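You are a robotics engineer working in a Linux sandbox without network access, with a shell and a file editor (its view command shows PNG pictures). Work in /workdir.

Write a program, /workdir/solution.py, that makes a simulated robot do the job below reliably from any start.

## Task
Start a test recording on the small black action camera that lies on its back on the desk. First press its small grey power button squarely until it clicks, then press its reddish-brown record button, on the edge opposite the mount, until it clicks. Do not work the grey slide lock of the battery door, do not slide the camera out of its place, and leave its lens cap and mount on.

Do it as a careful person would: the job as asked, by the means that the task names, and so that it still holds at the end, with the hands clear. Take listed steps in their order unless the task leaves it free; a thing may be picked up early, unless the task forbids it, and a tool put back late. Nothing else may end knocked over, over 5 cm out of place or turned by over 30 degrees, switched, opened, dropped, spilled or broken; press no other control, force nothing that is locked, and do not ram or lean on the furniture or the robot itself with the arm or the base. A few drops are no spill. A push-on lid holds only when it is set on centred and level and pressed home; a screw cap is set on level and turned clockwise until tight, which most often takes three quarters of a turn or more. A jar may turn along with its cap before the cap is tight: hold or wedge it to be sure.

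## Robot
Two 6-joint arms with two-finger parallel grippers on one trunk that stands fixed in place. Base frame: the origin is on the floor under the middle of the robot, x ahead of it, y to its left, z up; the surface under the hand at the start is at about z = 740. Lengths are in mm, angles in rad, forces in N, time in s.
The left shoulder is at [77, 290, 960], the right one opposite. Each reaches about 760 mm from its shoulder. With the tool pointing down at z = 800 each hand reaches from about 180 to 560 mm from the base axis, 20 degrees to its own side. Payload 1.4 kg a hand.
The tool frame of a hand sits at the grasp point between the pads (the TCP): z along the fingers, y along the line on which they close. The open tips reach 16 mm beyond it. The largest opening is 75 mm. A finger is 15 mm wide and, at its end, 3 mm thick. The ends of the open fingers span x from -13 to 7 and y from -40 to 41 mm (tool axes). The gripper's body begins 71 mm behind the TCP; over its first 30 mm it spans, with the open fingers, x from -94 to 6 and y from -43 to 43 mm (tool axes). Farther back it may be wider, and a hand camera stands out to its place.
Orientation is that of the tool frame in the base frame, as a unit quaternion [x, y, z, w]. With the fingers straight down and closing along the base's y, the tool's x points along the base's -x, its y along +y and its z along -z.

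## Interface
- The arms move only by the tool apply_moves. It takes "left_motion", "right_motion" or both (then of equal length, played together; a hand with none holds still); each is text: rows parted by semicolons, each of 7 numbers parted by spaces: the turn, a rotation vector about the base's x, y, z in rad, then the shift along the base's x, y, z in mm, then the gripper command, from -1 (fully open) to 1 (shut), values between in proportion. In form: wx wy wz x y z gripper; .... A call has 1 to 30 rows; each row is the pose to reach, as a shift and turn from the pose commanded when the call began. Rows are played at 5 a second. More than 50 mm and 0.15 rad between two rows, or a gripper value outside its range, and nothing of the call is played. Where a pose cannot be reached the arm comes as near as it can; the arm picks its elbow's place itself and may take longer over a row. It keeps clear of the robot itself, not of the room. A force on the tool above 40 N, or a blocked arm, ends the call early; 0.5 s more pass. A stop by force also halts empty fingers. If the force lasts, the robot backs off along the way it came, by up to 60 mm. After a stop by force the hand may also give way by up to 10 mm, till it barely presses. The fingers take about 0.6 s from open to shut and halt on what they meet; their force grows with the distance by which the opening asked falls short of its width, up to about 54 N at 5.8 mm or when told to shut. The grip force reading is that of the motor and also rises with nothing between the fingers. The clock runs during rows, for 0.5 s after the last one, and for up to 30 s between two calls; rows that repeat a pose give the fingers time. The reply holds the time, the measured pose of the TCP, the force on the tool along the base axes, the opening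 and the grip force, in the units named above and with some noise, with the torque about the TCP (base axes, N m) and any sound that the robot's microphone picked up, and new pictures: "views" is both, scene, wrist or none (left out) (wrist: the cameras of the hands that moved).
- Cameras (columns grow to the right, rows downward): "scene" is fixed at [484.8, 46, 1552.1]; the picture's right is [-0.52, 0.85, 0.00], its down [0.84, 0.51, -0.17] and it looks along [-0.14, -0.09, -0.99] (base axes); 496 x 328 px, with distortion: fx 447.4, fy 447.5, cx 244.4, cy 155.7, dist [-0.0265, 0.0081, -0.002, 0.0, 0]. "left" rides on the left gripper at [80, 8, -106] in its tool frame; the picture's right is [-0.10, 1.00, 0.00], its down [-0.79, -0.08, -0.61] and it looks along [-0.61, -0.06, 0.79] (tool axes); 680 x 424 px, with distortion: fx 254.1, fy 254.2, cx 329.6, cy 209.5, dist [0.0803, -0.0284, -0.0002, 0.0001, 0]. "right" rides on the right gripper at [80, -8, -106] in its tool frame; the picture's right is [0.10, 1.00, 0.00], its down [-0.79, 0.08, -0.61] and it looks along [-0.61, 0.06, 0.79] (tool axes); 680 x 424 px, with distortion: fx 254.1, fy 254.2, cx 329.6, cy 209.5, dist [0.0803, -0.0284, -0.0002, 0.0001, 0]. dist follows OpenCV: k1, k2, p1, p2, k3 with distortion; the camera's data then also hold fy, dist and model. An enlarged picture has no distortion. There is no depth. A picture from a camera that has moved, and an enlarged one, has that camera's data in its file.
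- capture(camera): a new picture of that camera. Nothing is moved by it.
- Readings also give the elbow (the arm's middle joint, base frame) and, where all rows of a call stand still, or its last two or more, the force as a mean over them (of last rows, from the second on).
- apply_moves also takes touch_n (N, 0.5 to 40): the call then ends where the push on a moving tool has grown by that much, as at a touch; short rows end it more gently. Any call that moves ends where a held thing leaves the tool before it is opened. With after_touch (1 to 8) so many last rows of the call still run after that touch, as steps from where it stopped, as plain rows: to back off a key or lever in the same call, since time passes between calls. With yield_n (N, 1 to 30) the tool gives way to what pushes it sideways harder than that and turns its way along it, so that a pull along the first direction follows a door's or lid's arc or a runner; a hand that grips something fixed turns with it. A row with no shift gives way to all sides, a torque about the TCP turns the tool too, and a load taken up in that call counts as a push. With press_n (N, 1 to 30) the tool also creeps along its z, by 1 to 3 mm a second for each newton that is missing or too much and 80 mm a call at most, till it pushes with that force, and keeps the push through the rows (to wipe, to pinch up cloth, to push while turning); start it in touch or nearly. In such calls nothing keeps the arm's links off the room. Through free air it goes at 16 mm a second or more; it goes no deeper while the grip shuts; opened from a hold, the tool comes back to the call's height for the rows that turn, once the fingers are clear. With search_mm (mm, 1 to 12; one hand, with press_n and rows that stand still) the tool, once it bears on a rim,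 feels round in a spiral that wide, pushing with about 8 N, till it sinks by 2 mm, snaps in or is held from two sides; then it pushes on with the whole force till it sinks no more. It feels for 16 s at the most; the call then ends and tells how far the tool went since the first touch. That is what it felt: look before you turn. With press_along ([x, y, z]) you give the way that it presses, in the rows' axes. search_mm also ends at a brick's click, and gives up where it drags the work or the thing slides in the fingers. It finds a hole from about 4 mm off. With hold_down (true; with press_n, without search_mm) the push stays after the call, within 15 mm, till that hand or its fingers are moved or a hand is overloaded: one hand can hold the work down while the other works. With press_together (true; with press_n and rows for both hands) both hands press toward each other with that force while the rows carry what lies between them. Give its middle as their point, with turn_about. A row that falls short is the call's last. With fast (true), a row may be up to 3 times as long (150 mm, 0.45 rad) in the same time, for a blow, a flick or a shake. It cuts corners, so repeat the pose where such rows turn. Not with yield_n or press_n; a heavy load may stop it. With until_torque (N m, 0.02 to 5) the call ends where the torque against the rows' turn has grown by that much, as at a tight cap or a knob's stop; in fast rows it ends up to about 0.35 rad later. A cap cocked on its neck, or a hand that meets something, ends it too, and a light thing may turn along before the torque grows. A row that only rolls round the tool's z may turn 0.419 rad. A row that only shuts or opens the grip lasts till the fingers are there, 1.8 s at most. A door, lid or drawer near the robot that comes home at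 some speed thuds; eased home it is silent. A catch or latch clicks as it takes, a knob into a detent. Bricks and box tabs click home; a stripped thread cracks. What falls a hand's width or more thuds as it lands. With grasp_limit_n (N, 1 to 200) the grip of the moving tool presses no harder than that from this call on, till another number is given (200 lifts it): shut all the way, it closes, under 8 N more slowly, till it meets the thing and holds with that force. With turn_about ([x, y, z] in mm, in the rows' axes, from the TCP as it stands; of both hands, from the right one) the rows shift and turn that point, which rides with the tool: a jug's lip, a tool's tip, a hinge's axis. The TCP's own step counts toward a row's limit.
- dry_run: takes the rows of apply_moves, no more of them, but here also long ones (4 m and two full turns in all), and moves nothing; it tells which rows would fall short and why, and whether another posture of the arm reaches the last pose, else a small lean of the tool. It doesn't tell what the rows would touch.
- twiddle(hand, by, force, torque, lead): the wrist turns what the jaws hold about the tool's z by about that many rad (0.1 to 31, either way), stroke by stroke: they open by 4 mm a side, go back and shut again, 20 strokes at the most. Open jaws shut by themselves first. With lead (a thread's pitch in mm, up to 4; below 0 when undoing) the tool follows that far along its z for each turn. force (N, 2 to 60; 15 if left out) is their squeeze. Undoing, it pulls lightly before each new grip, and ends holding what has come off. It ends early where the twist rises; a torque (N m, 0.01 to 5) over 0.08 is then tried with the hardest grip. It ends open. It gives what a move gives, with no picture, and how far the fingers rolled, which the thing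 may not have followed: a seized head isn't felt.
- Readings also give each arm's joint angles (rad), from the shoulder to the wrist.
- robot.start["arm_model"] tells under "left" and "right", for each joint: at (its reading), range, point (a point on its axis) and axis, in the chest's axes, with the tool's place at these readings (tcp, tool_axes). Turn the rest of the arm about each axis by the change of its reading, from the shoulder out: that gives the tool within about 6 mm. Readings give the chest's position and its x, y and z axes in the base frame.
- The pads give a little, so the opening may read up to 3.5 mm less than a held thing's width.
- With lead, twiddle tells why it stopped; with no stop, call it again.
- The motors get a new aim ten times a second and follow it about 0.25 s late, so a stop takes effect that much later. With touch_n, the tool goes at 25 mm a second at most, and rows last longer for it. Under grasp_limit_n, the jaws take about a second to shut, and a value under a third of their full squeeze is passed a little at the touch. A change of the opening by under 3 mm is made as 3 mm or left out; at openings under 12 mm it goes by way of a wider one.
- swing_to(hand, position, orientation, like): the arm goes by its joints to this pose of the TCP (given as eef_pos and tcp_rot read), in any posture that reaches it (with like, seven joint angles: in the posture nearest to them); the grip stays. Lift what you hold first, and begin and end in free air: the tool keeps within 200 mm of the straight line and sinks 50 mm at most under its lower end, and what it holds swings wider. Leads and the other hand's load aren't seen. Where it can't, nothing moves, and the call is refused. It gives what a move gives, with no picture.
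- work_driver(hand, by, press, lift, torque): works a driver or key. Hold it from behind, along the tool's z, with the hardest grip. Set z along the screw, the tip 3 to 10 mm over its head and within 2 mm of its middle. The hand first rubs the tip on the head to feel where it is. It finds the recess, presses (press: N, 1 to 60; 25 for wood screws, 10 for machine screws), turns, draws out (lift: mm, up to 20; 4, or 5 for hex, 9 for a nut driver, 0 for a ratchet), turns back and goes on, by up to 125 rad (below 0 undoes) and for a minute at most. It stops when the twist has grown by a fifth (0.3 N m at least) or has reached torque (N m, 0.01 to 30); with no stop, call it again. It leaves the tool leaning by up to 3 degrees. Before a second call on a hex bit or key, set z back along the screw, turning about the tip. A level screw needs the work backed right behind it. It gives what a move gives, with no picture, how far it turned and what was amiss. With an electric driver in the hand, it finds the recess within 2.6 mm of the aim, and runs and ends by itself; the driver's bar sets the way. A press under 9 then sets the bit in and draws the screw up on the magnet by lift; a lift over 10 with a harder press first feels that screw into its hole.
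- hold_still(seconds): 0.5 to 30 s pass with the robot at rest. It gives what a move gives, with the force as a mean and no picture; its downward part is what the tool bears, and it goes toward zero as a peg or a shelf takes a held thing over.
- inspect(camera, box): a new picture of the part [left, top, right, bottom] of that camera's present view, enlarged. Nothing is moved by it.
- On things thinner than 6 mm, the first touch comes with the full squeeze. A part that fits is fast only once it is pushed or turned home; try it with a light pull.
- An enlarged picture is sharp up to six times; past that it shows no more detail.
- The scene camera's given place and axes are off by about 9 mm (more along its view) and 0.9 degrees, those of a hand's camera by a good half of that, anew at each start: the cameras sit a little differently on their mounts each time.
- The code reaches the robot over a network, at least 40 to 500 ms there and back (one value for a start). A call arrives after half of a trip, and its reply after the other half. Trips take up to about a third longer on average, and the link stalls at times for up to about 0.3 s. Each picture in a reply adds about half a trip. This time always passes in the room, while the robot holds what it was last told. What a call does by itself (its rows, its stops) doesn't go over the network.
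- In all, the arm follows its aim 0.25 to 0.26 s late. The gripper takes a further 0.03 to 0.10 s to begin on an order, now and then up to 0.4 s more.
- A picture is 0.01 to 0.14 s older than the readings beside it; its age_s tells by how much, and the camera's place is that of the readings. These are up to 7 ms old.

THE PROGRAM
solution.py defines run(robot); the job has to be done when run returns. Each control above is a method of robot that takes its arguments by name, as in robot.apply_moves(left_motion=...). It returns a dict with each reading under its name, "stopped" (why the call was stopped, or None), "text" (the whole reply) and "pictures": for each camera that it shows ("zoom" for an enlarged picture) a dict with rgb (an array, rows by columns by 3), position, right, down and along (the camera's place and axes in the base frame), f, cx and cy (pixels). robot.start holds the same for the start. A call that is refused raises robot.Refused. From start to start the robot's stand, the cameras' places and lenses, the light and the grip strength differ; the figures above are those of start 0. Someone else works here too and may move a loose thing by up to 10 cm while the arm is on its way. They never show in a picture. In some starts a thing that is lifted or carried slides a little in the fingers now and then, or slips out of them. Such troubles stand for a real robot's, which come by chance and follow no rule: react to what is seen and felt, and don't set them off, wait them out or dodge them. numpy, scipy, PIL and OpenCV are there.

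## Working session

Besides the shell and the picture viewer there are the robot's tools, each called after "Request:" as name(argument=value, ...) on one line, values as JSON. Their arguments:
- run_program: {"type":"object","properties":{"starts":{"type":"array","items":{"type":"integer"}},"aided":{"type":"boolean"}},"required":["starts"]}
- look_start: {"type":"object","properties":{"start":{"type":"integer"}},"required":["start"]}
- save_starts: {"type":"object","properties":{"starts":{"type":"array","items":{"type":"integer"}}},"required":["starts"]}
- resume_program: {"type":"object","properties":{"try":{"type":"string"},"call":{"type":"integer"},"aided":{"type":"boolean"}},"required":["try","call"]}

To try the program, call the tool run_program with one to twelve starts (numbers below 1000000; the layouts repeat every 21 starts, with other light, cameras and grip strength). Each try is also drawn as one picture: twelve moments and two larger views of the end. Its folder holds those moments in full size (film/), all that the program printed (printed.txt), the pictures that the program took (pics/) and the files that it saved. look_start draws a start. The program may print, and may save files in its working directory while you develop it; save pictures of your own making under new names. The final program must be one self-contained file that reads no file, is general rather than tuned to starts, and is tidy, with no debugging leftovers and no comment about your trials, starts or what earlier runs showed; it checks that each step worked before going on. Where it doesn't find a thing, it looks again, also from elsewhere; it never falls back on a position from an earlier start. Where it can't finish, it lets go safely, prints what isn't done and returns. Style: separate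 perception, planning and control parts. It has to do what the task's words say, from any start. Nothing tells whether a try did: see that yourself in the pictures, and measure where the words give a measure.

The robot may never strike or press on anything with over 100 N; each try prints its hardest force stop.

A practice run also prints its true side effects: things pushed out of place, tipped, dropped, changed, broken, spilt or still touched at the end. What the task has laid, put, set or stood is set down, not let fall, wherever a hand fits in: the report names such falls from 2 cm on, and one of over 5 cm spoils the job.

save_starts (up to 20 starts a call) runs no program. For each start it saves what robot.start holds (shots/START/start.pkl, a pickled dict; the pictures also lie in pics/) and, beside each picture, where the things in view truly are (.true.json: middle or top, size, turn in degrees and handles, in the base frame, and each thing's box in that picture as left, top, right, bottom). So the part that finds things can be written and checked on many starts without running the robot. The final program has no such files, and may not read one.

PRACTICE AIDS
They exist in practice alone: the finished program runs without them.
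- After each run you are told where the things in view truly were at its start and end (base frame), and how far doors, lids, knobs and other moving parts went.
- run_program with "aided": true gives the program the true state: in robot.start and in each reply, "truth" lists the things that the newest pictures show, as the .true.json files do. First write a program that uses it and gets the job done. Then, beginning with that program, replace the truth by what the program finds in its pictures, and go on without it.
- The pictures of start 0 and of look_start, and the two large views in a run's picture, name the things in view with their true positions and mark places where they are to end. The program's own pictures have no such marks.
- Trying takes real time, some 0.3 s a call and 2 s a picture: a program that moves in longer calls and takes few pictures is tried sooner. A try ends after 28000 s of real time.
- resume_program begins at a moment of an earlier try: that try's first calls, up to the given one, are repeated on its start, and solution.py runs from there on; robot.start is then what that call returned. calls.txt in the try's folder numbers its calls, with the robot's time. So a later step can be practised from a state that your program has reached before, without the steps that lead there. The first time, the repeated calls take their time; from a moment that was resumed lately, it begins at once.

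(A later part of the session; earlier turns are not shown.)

```bash
cd /workdir; cat > devlib.py <<'E'
import numpy as np, pickle
from scipy.spatial.transform import Rotation as Rot
def tool(z,y):
    z=np.array(z,float);z/=np.linalg.norm(z);y=np.array(y,float);y-=z*(y@z);y/=np.linalg.norm(y)
    return np.c_[np.cross(y,z),y,z]
def lean(az,tilt,roll):
    az,tilt,roll=np.radians([az,tilt,roll])
    z=[np.cos(az)*np.sin(tilt),np.sin(az)*np.sin(tilt),-np.cos(tilt)]
    return tool(z,[-np.sin(az),np.cos(az),0])@Rot.from_rotvec([0,0,roll]).as_matrix()
class Dev:
    def __init__(s,robot):
        s.r=robot;s.last=robot.start;s.g={'left':-1,'right':-1};s.log=[]
    def pose(s,h): return np.array(s.last[h+'_eef_pos']),Rot.from_quat(s.last[h+'_tcp_rot']).as_matrix()
    def rel(s,h,d,w=(0,0,0),g=None,step=30,hold=2,**kw):
        if g is not None:s.g[h]=g
        d=np.array(d,float);w=np.array(w,float)
        n=int(max(np.linalg.norm(d)/step,np.linalg.norm(w)/0.12))+1
        rows=[list(w*k/n)+list(d*k/n)+[s.g[h]] for k in range(1,n+1)]
        rows+=[rows[-1]]*hold
        s.last=s.r.apply_moves(**{h+'_motion':';'.join(' '.join('%.4f'%v for v in x) for x in rows)},**kw)
        ex=[l for l in s.last['text'].split('\n') if not l.startswith(('left_','right_','chest','time','left joints','right joints'))]
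        if ex or s.last['stopped']: print('   !!',s.last['stopped'],ex)
        return s.last
    def go(s,h,p,R,g=None,**kw):
        p0,R0=s.pose(h)
        s.rel(h,np.array(p)-p0,Rot.from_matrix(R@R0.T).as_rotvec(),g,**kw)
        p1,R1=s.pose(h)
        print(h,'go',np.round(p,1),'err',np.round(p1-p,1),np.round(np.degrees(Rot.from_matrix(R1@R.T).as_rotvec()),1),s.last[h+'_joint angles'])
    def zoom(s,h,c,half,tag=''):
        r=s.r.capture(camera=h);p=r['pictures'][h]
        H,W=p['rgb'].shape[:2]
        q=np.array(c)-p['position'];u=p['cx']+p['f']*(q@p['right'])/(q@p['along']);v=p['cy']+p['f']*(q@p['down'])/(q@p['along'])
        a=p['f']*half/(q@p['along']);b=a*H/W
        u=np.clip(u,a,W-a);v=np.clip(v,b,H-b)
        z=s.r.inspect(camera=h,box=[int(max(0,u-a)),int(max(0,v-b)),int(min(W,u+a)),int(min(H,v+b))])
        s.log.append(dict(tag=tag,cam=h,full=p,zoom=z['pictures']['zoom'],state={k:v for k,v in s.last.items() if k not in('pictures',)},truth=r.get('truth')))
        return z
    def save(s): pickle.dump(s.log,open('log.pkl','wb'))
E
cat > main.py <<'E'
def run(robot):
    D=Dev(robot)
    c=np.array([501,48,760.])
    # finger pictures
    D.go('left',[400,90,900],lean(0,0,0),g=1)
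    R=lean(70,45,0)
    P=np.array([400,90,900.])
    look=R@np.array([-.61,.06,.79]);cam=R@np.array([80,-8,-106.])
    D.go('right',P-look*230-cam+[0,0,20],R)
    D.zoom('right',P+[0,0,15],70,'finger side');D.zoom('right',P+[0,0,-5],35,'finger side')
    for roll in (-20,-65,-110):
        D.go('left',[400,90,900],lean(0,0,roll),g=1)
        D.zoom('right',P+[0,0,15],70,'finger');D.zoom('right',P+[0,0,-5],35,'finger')
    D.go('left',[400,90,900],lean(0,0,-20),g=0)
    D.zoom('right',P+[0,0,15],70,'finger');D.zoom('right',P+[0,0,-5],35,'finger')
    D.go('left',[330,220,950],lean(0,0,0),g=-1)
    for h,views in (('right',[(35,10,0),(35,25,-45),(35,20,-90),(50,35,-40),(35,25,60),(35,15,105)]),('left',[(-30,15,0),(-30,25,45),(-30,20,90),(-45,35,40),(-30,25,-60),(-30,15,-105),(-10,35,0)])):
        for az,t,ro in views:
            R=lean(az,t,ro)
            look=R@np.array([-.5,0,.866]);cam=R@np.array([80,0,-106.])
            p=c-look*200-cam
            p[2]=max(p[2],812)
            D.go(h,p,R)
            D.zoom(h,c,75,'obj')
        D.go(h,[330,-200 if h=='right' else 200,950],lean(0,0,0))
    D.zoom('scene',c,75,'obj')
    D.save()
E
cat devlib.py main.py > solution.py
```

```text
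(no output)
```

Request:
run_program(starts=[0], aided=true)

```text
start 0: the program ran to its end; ended at 64 s after 70 calls; force stops 0; side effects: none; picture: runs/005_start0/film.png
truly, at the start (base frame, mm): camera power button middle [520.0, 42.0, 768.0], slid to -0.0 (shut 0.0, open 1.0); black lens cap middle [483.0, 26.0, 771.0], turned -3.0 degrees; fitted adhesive base middle [502.0, 88.0, 758.0], turned -6.0 degrees; mount buckle middle [503.0, 81.0, 757.0], turned to 0.0 degrees (shut 0.0, open 50.0); tilting camera mount middle [501.0, 66.0, 756.0], turned -3.0 degrees; action camera middle [499.0, 34.0, 757.0], turned -3.0 degrees; mount thumb screw middle [524.0, 68.0, 757.0], turned to 0.0 degrees (shut 0.0, open 180.0); camera battery door middle [533.0, 31.0, 754.0], turned to 0.2 degrees (shut 0.0, open 90.0); black storage case zip middle [570.0, -245.0, 767.0], slid to 0.0 (shut 104.0, open 0.0); blue storage case zip middle [635.0, 107.0, 766.0], slid to 104.0 (shut 104.0, open 0.0); housing buckle middle [645.0, -131.0, 757.0], turned to 0.0 degrees (shut 0.0, open -50.0); parcel scale tare button middle [584.0, 365.0, 759.0], slid to -0.0 (shut 0.0, open 2.0); housing thumb screw middle [650.0, -105.0, 757.0], turned to 0.0 degrees (shut 0.0, open 180.0); blue storage case lid middle [704.0, 154.0, 799.0], turned to -0.0 degrees (shut 0.0, open 180.0); black storage case middle [643.0, -284.0, 758.0], turned -80.0 degrees; clear dive housing middle [682.0, -112.0, 764.0], turned -78.0 degrees
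truly, at the end (base frame, mm): camera power button middle [520.0, 42.0, 768.0], slid to -0.0 (shut 0.0, open 1.0); camera record button middle [515.0, 9.0, 752.0], slid to -0.0 (shut 0.0, open 1.0); fitted adhesive base middle [502.0, 88.0, 758.0], turned -6.0 degrees; mount buckle middle [503.0, 81.0, 757.0], turned to 0.0 degrees (shut 0.0, open 50.0); tilting camera mount middle [501.0, 66.0, 756.0], turned -3.0 degrees; black lens cap middle [483.0, 26.0, 771.0], turned -3.0 degrees; black storage case zip middle [570.0, -245.0, 767.0], slid to 0.0 (shut 104.0, open 0.0); mount thumb screw middle [524.0, 68.0, 757.0], turned to 0.0 degrees (shut 0.0, open 180.0); action camera middle [499.0, 34.0, 757.0], turned -3.0 degrees; battery door slide lock middle [533.0, 41.0, 766.0], slid to 0.0 (shut 0.0, open 5.0); camera battery door middle [533.0, 31.0, 754.0], turned to 0.2 degrees (shut 0.0, open 90.0); parcel scale tare button middle [584.0, 365.0, 759.0], slid to -0.0 (shut 0.0, open 2.0); blue storage case zip middle [635.0, 107.0, 766.0], slid to 104.0 (shut 104.0, open 0.0); housing buckle middle [645.0, -131.0, 757.0], turned to 0.0 degrees (shut 0.0, open -50.0); black storage case middle [643.0, -284.0, 758.0], turned -80.0 degrees; housing thumb screw middle [650.0, -105.0, 757.0], turned to 0.0 degrees (shut 0.0, open 180.0)
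truly, parts that move: camera power button slides from 0 (shut) to 1 (open) mm: -0 at the start, -0 to -0 on the way, -0 at the end; mount buckle turns from 0 (shut) to 50 (open) degrees: 0 at the start, 0 to 0 on the way, 0 at the end; mount thumb screw turns from 0 (shut) to 180 (open) degrees: 0 at the start, 0 to 0 on the way, 0 at the end; camera battery door turns from 0 (shut) to 90 (open) degrees: 0.2 at the start, 0.2 to 0.2 on the way, 0.2 at the end; black storage case zip slides from 104 (shut) to 0 (open) mm: 0 at the start, 0 to 0 on the way, 0 at the end; blue storage case zip slides from 104 (shut) to 0 (open) mm: 104 at the start, 104 to 104 on the way, 104 at the end; housing buckle turns from 0 (shut) to -50 (open) degrees: 0 at the start, 0 to 0 on the way, 0 at the end; parcel scale tare button slides from 0 (shut) to 2 (open) mm: -0 at the start, -0 to -0 on the way, -0 at the end
0.67, 0.0, 1.271, 1.218, 1.567, 0.81]
left go [400  90 900] err [-0.1  6.3 -2.1] [1.  0.1 0.3] [0.435, 0.511, 0.0, 1.504, 1.134, 1.587, 1.573]
   !! None ['left hand out of reach, approached as far as the arm can: row 5 (row 5: joint 6 at its end (1 is at the shoulder); short by 2.0 mm and 0.105 rad)']
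left go [400  90 900] err [ 1.  -0.3  1. ] [  0.6  -0.4 -18.9] [0.461, 0.44, 0.0, 1.602, 1.098, 1.583, 2.051]
left go [400  90 900] err [ 0.6 -0.5  5.6] [-0.8 -0.   0.9] [0.466, 0.632, 0.0, 1.286, 1.215, 1.559, 0.833]
left go [330 220 950] err [ 1.2 -1.9 -3.9] [ 0.3  0.7 -0.6] [0.257, 0.225, 0.0, 1.71, 1.22, 1.573, 0.246]
   !! None ["right hand out of reach, approached as far as the arm can: row 8 (row 8: the arm can't take that pose from this posture; short by 7.0 mm and 0.035 rad)"]
right go [475.3  30.  822.7] err [ 1.  -1.2  3. ] [ 1.5 -1.3  1.4] [0.667, 1.316, 0.0, 0.321, 1.297, 1.571, 0.031]
right go [475.3  12.8 814.9] err [-0.7 -5.7 -8.7] [-1.1  0.4 -1.2] [0.71, 0.841, 0.0, 1.368, 0.515, 1.628, -0.682]
right go [493.6  18.4 823.1] err [-0.7  0.3  6.2] [ 0.8 -0.2  0.4] [0.726, 0.841, 0.0, 1.297, 0.644, 1.6, -1.466]
right go [4.78e+02 6.00e-01 8.12e+02] err [-1.7  2.1 -6.8] [-0.8  0.6  0.7] [0.654, 0.71, 0.0, 1.674, 0.178, 1.443, -0.892]
right go [460.4  40.7 816.7] err [-0.3  2.  10. ] [-0.7 -0.6 -0.2] [0.644, 0.789, 0.0, 1.395, 0.52, 1.6, 1.073]
right go [479.8  56.7 826.2] err [ 1.4 -1.3  1.3] [ 0.  -0.2 -0.1] [0.625, 0.925, 0.0, 1.138, 0.815, 1.578, 1.848]
right go [ 330 -200  950] err [ 1.4  3.1 -6.5] [-0.3  0.3 -0.6] [0.316, 0.243, 0.0, 1.698, 1.208, 1.574, 0.328]
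left go [469.2  66.4 819.7] err [-1.9  2.9  8.4] [-0.4 -0.7  0.4] [0.515, 0.775, 0.0, 1.346, 0.744, 1.571, 0.0]
left go [472.4  80.9 814.9] err [ -0.7   1.3 -11.6] [0.8 0.8 0.4] [0.559, 0.663, 0.0, 1.702, 0.36, 1.592, -0.75]
left go [491.1  76.8 823.1] err [-2.6 -0.3 -2.1] [-0.2  0.8 -0.5] [0.572, 0.66, 0.0, 1.651, 0.492, 1.574, -1.529]
left go [474.   93.2 812. ] err [ 2.7 -1.8  2.5] [ 1.1 -0.4 -0.4] [0.485, 0.532, 0.0, 1.944, 0.08, 1.412, -0.963]
left go [459.9  51.7 816.7] err [ 0.2 -3.1  8.2] [ 0.9 -0.6  0.2] [0.482, 0.607, 0.0, 1.717, 0.377, 1.571, 1.004]
left go [480.6  37.5 826.2] err [-0.   1.4  0.8] [-0.  -0.   0.1] [0.463, 0.71, 0.0, 1.527, 0.641, 1.553, 1.775]
left go [446.9  57.5 812. ] err [-1.   2.4 -9.5] [0.2 0.9 1.1] [0.611, 0.578, 0.0, 1.883, 0.138, 1.82, 0.386]
left go [330 200 950] err [ 0.7 -3.1  2.4] [ 0.1 -0.1 -0.1] [0.318, 0.229, 0.0, 1.681, 1.232, 1.573, 0.316]
```

```bash
cd /workdir; ls runs/005_start0; cat > mont.py <<'E'
import cv2,numpy as np,pickle,sys
def mont(ims,fn,cols=2,size=(680,424),gamma=0.6):
    ims=[cv2.resize(i,size,interpolation=cv2.INTER_AREA if i.shape[1]>size[0] else cv2.INTER_CUBIC) if size else i for i in ims]
    ims=[(255*(i/255.)**gamma).astype(np.uint8)[...,::-1].copy() for i in ims]
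    for k,i in enumerate(ims): cv2.putText(i,str(k),(5,18),0,.6,(0,255,255),2)
    while len(ims)%cols: ims.append(np.zeros_like(ims[0]))
    cv2.imwrite(fn,np.vstack([np.hstack(ims[i:i+cols]) for i in range(0,len(ims),cols)]))
E
python3 -c "
from mont import *
L=pickle.load(open('runs/005_start0/log.pkl','rb'))
mont([l['zoom']['rgb'] for l in L[:8]],'pics/z.png',cols=2)
mont([l['zoom']['rgb'] for l in L[10:22]],'pics/z2.png',cols=3)
"
```

```text
calls.txt
film
film.png
log.pkl
pics
printed.txt
solution.py
```

View /workdir/pics/z.png

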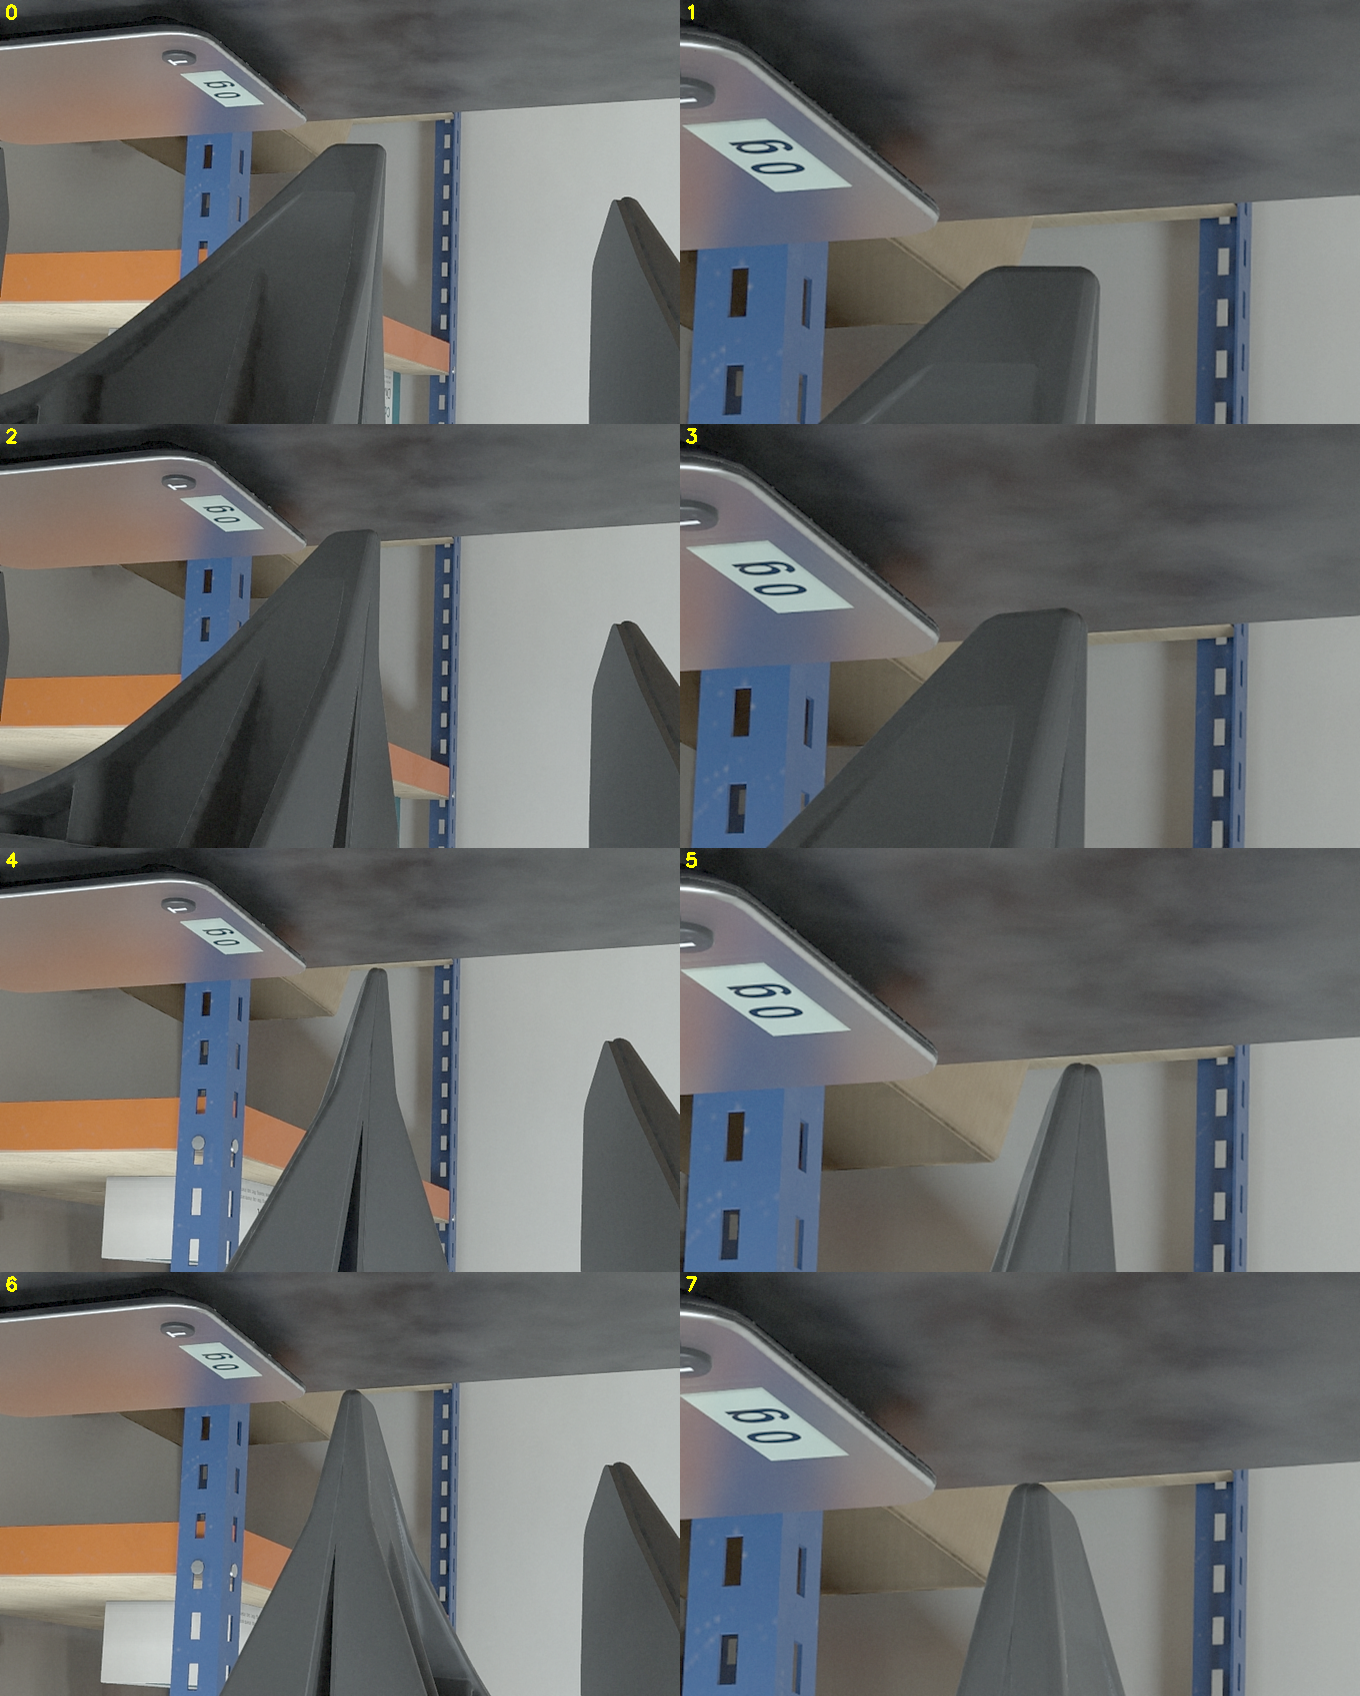

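View /workdir/pics/z2.png

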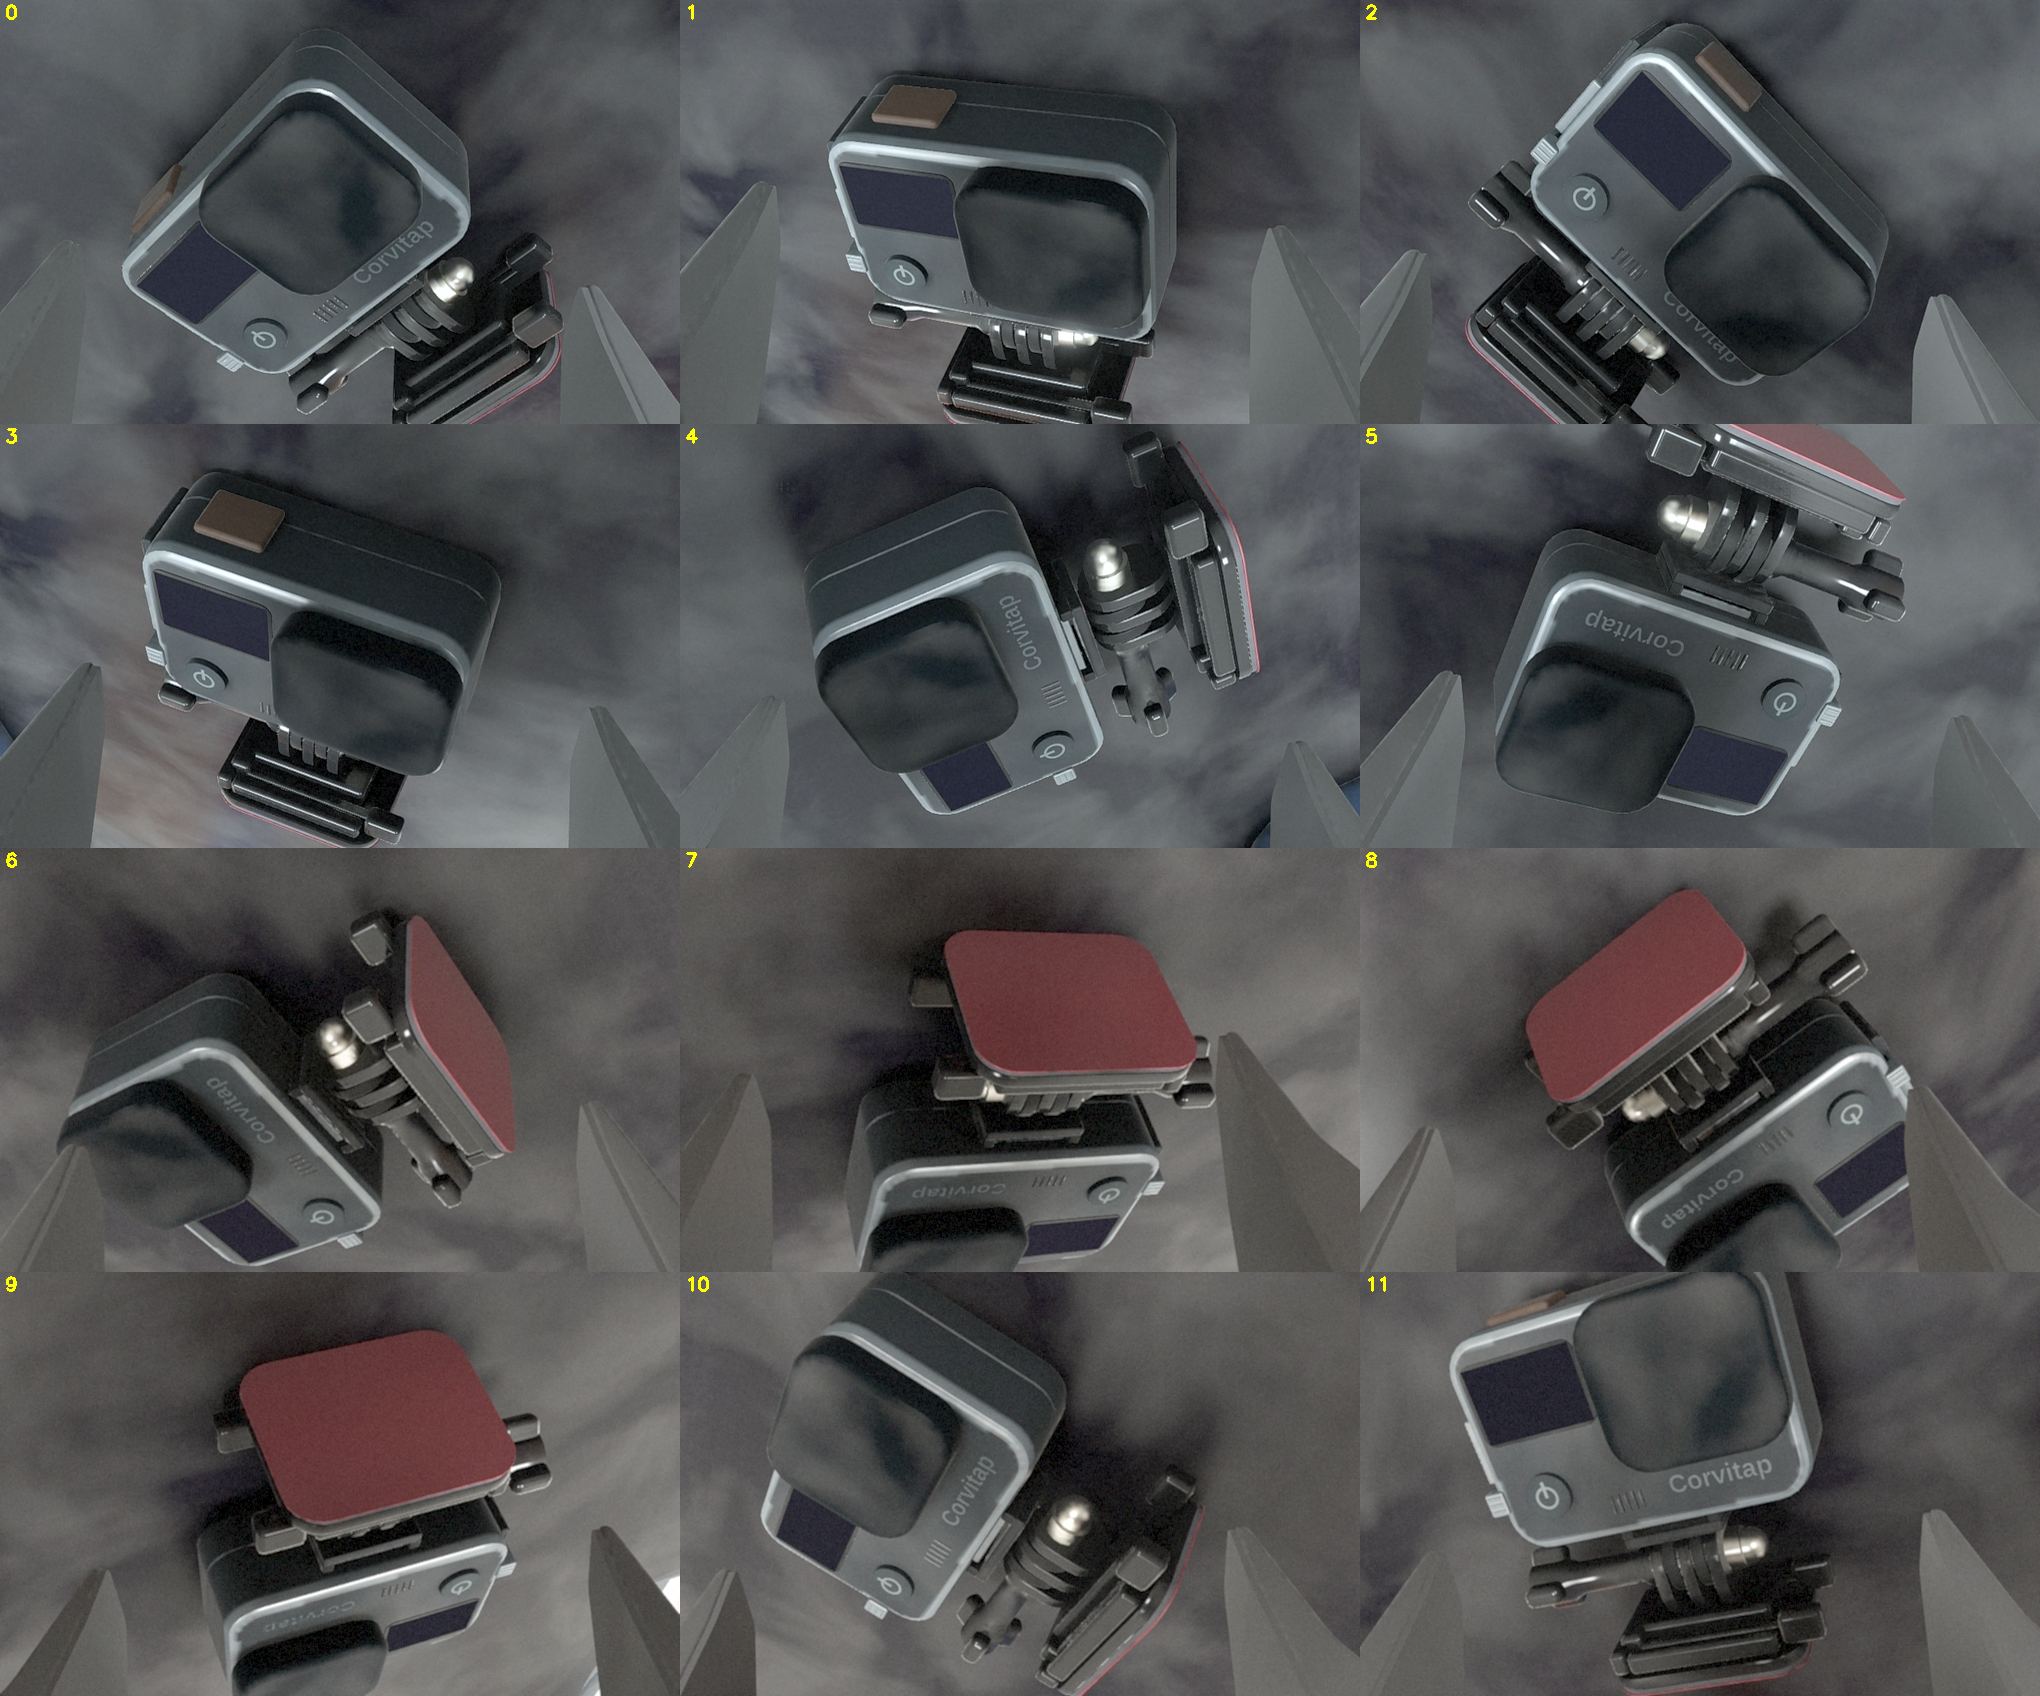

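```bash
cd /workdir; cat > grid.py <<'E'
import cv2,numpy as np,pickle,sys
def gridpic(rgb,box,k=3,gamma=.6,step=20):
    x0,y0,x1,y1=box
    im=cv2.resize(rgb[y0:y1,x0:x1],None,fx=k,fy=k,interpolation=cv2.INTER_CUBIC)
    im=(255*(im/255.)**gamma).astype(np.uint8)[...,::-1].copy()
    for x in range((x0//step+1)*step,x1,step):
        X=int((x-x0+.5)*k);cv2.putText(im,str(x),(X-12,10),0,.35,(0,255,255),1)
        for y in range((y0//step+1)*step,y1,step):
            Y=int((y-y0+.5)*k);cv2.circle(im,(X,Y),1,(0,255,255),-1);cv2.putText(im,str(y),(0,Y+4),0,.35,(0,255,255),1)
    return im
E
python3 -c "
from grid import *
L=pickle.load(open('runs/005_start0/log.pkl','rb'))[10:]
print(len(L))
cv2.imwrite('pics/g.png',gridpic(L[2]['zoom']['rgb'],(90,0,560,423)))
cv2.imwrite('pics/g2.png',gridpic(L[5]['zoom']['rgb'],(110,0,580,423)))
cv2.imwrite('pics/g3.png',gridpic(L[13]['zoom']['rgb'],(90,0,420,324),k=4))
"
```

```text
14
```

View /workdir/pics/g.png

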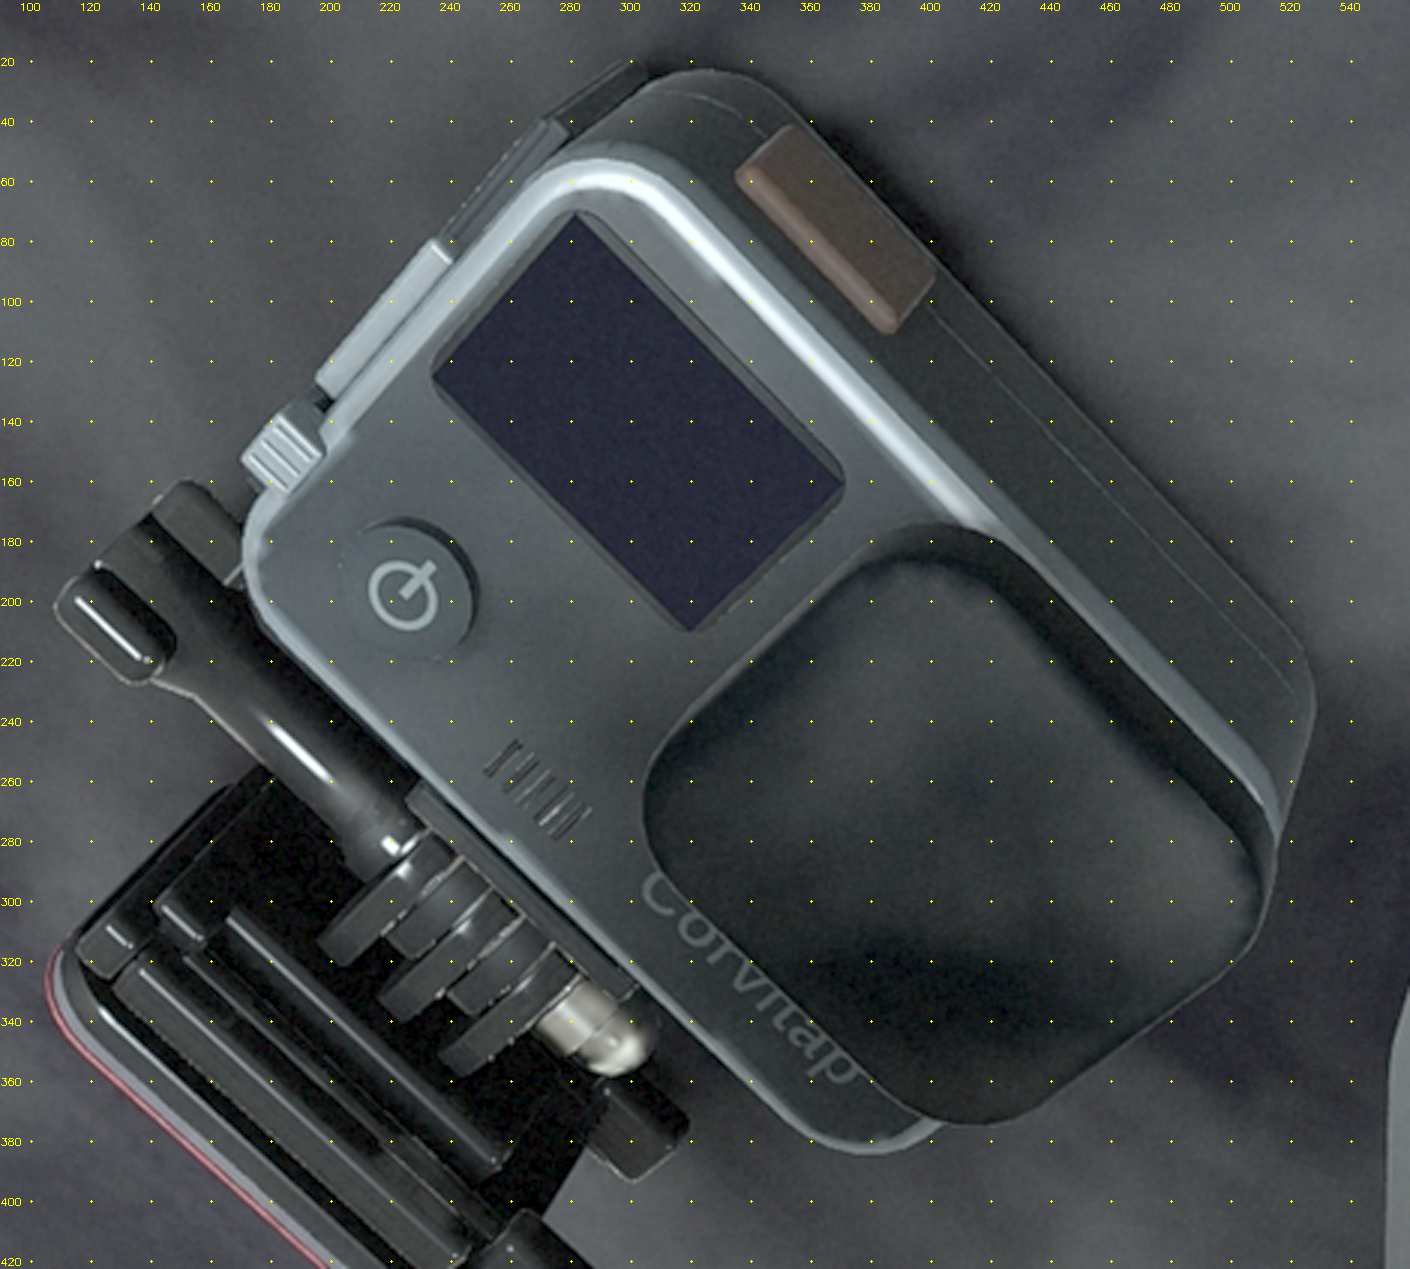

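View /workdir/pics/g3.png

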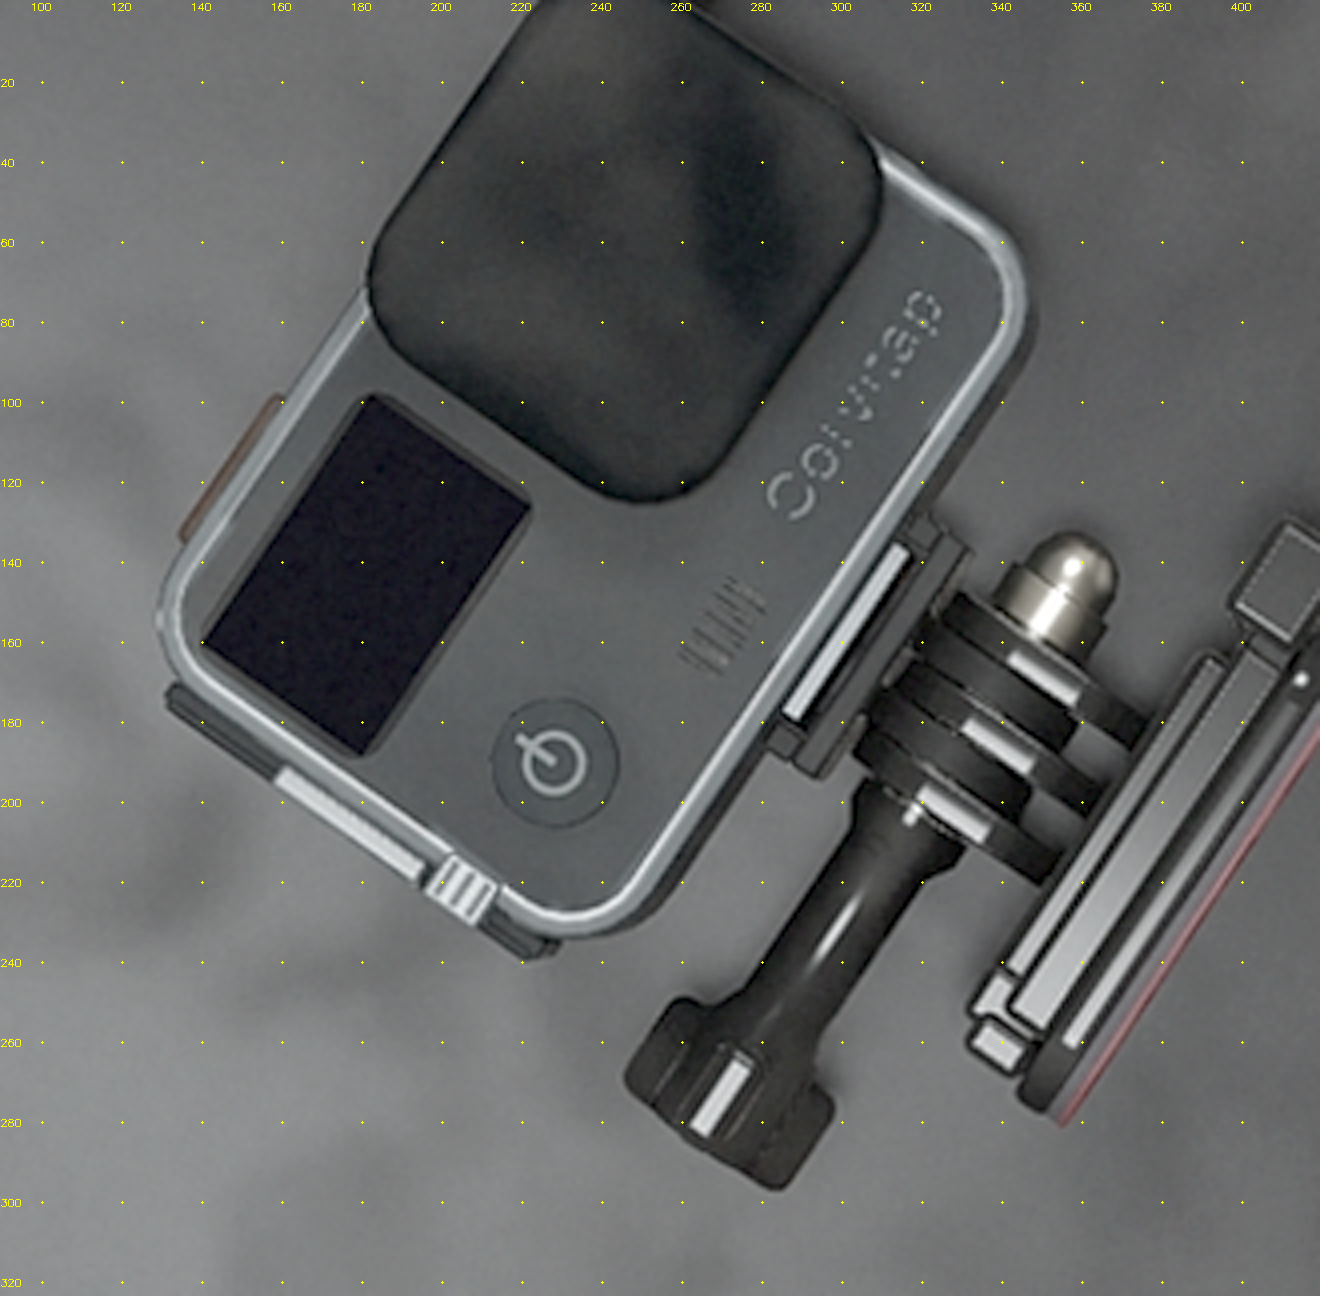

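```bash
cd /workdir; cat > rect0.py <<'E'
import cv2,numpy as np,pickle
from scipy.spatial.transform import Rotation as Rot
L=pickle.load(open('runs/005_start0/log.pkl','rb'))[10:]
def proj(p,P):
    q=P-p['position'];z=q@p['along'];return np.stack([p['cx']+p['f']*(q@p['right'])/z,p['cy']+p['f']*(q@p['down'])/z],-1)
z=L[13]['zoom'];print({k:v for k,v in z.items() if k!='rgb'})
R=(Rot.from_euler('z',-3,degrees=True)*Rot.from_euler('x',4,degrees=True)).as_matrix()
print(proj(z,np.array([520,42,769.])))
# shift so that the power button lands on its true place
def back(p,uv,h):
    d=p['along']+p['right']*(uv[0]-p['cx'])/p['f']+p['down']*(uv[1]-p['cy'])/p['f'];return p['position']+d*(h-p['position'][2])/d[2]
B=back(z,(228,190),769);print(B)
O=np.array([499,33.3,765.6])+B-[520,42,769]
k=12
X,Y=np.meshgrid(np.arange(-45,50,1/k),np.arange(65,-32,-1/k))
P=O+X[...,None]*R[:,0]+Y[...,None]*R[:,1]
uv=proj(z,P).astype(np.float32)
im=cv2.remap(z['rgb'],uv[...,0],uv[...,1],cv2.INTER_CUBIC)
im=(255*(im/255.)**.6).astype(np.uint8)[...,::-1].copy()
for x in range(-40,50,5):
    cv2.putText(im,str(x),((x+45)*k-8,10),0,.4,(0,255,255),1)
    for y in range(-30,65,5):
        cv2.circle(im,((x+45)*k,(65-y)*k),1,(0,255,255),-1);cv2.putText(im,str(y),(0,(65-y)*k+4),0,.4,(0,255,255),1)
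cv2.imwrite('pics/g.png',im)
E
python3 rect0.py
```

```text
{'position': array([ 484.8,   46. , 1552.1]), 'right': array([-0.5202,  0.8541,  0.    ]), 'down': array([ 0.8418,  0.5127, -0.169 ]), 'along': array([-0.1443, -0.0879, -0.9856]), 'f': 2530.9, 'cx': 273.0, 'cy': -319.1, 'age_s': 0.058}
[201.31404861 208.54325048]
[511.12913825  46.03488681 769.        ]
```

View /workdir/pics/g.png

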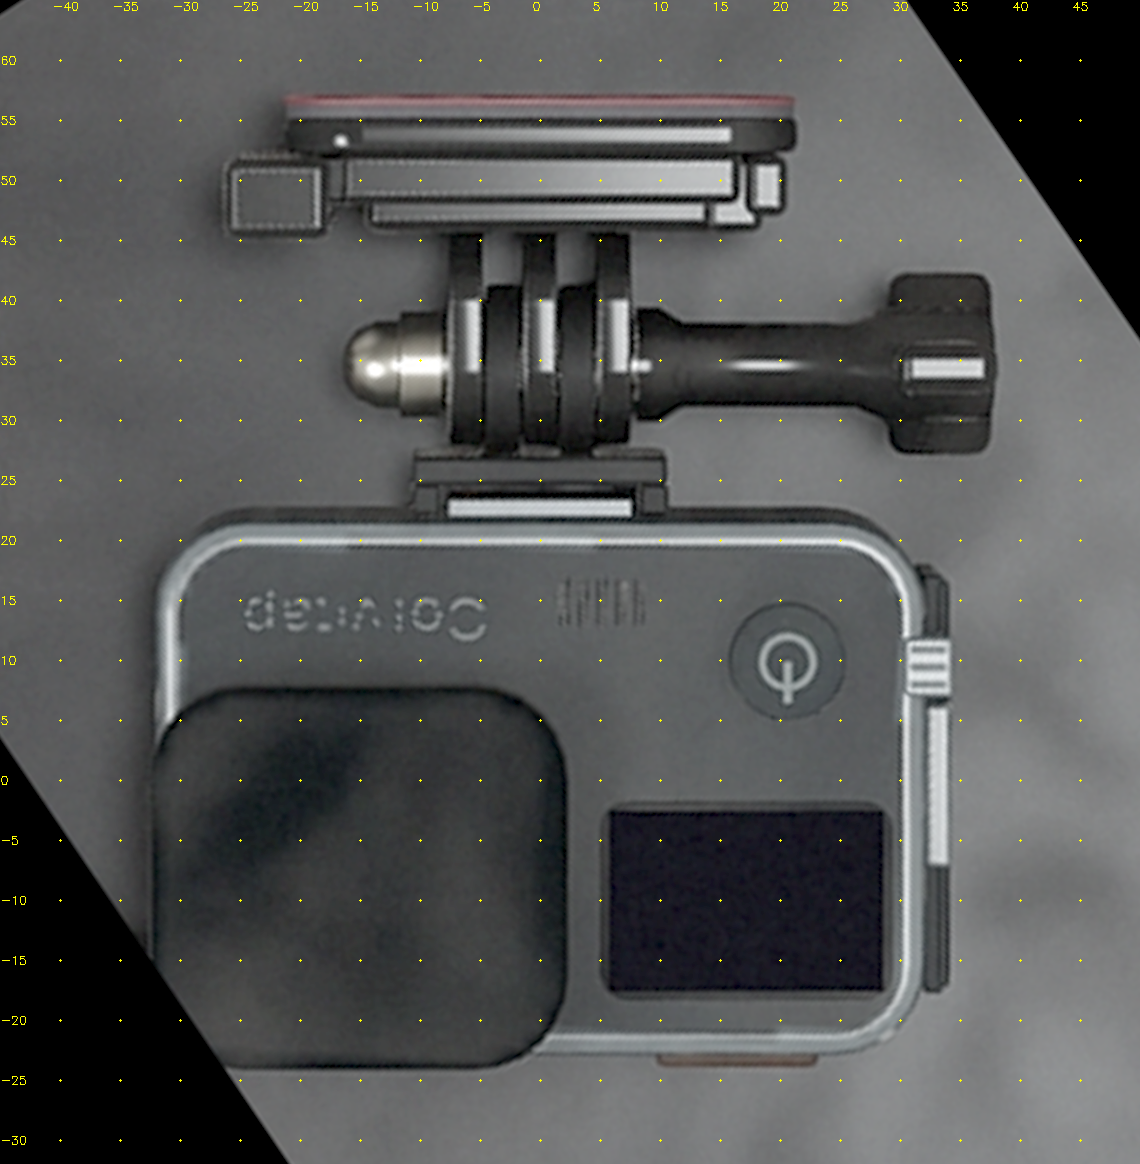

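```bash
cd /workdir; cat > main.py <<'E'
def run(robot):
    D=Dev(robot)
    th={t['name']:t for t in robot.start['truth']}
    c=np.array(th['action camera']['centre'])
    h='left'
    R=lean(-3,32,0)
    p=c+[5,0,60]
    rec=[]
    cmd_p,cmd_R=D.pose(h)
    def rel(d,w=(0,0,0),**kw):
        nonlocal cmd_p,cmd_R
        r=D.rel(h,d,w,**kw)
        cmd_p=cmd_p+d;cmd_R=Rot.from_rotvec(w).as_matrix()@cmd_R
        rec.append(dict(cp=cmd_p.copy(),cR=cmd_R.copy(),p=D.pose(h)[0],R=D.pose(h)[1],q=r[h+'_joint angles'],f=r[h+'_contact_force'],t=r['time']))
    rel(p-cmd_p,Rot.from_matrix(R@cmd_R.T).as_rotvec())
    for i in range(3): rel(np.zeros(3),hold=0)
    for ax in (2,0,1):
        for s,n in((-1,8),(1,16),(-1,8)):
            for i in range(n):
                d=np.zeros(3);d[ax]=2*s;rel(d,hold=0)
    rng=np.random.default_rng(0)
    for i in range(40):
        rel(p+rng.normal(0,6,3)-cmd_p,Rot.from_matrix(Rot.from_rotvec(rng.normal(0,.02,3)).as_matrix()@R@cmd_R.T).as_rotvec(),hold=1)
    pickle.dump((robot.start['arm_model'],rec),open('rec.pkl','wb'))
    print(D.last['text'])
E
cat devlib.py main.py > solution.py
```

```text
(no output)
```

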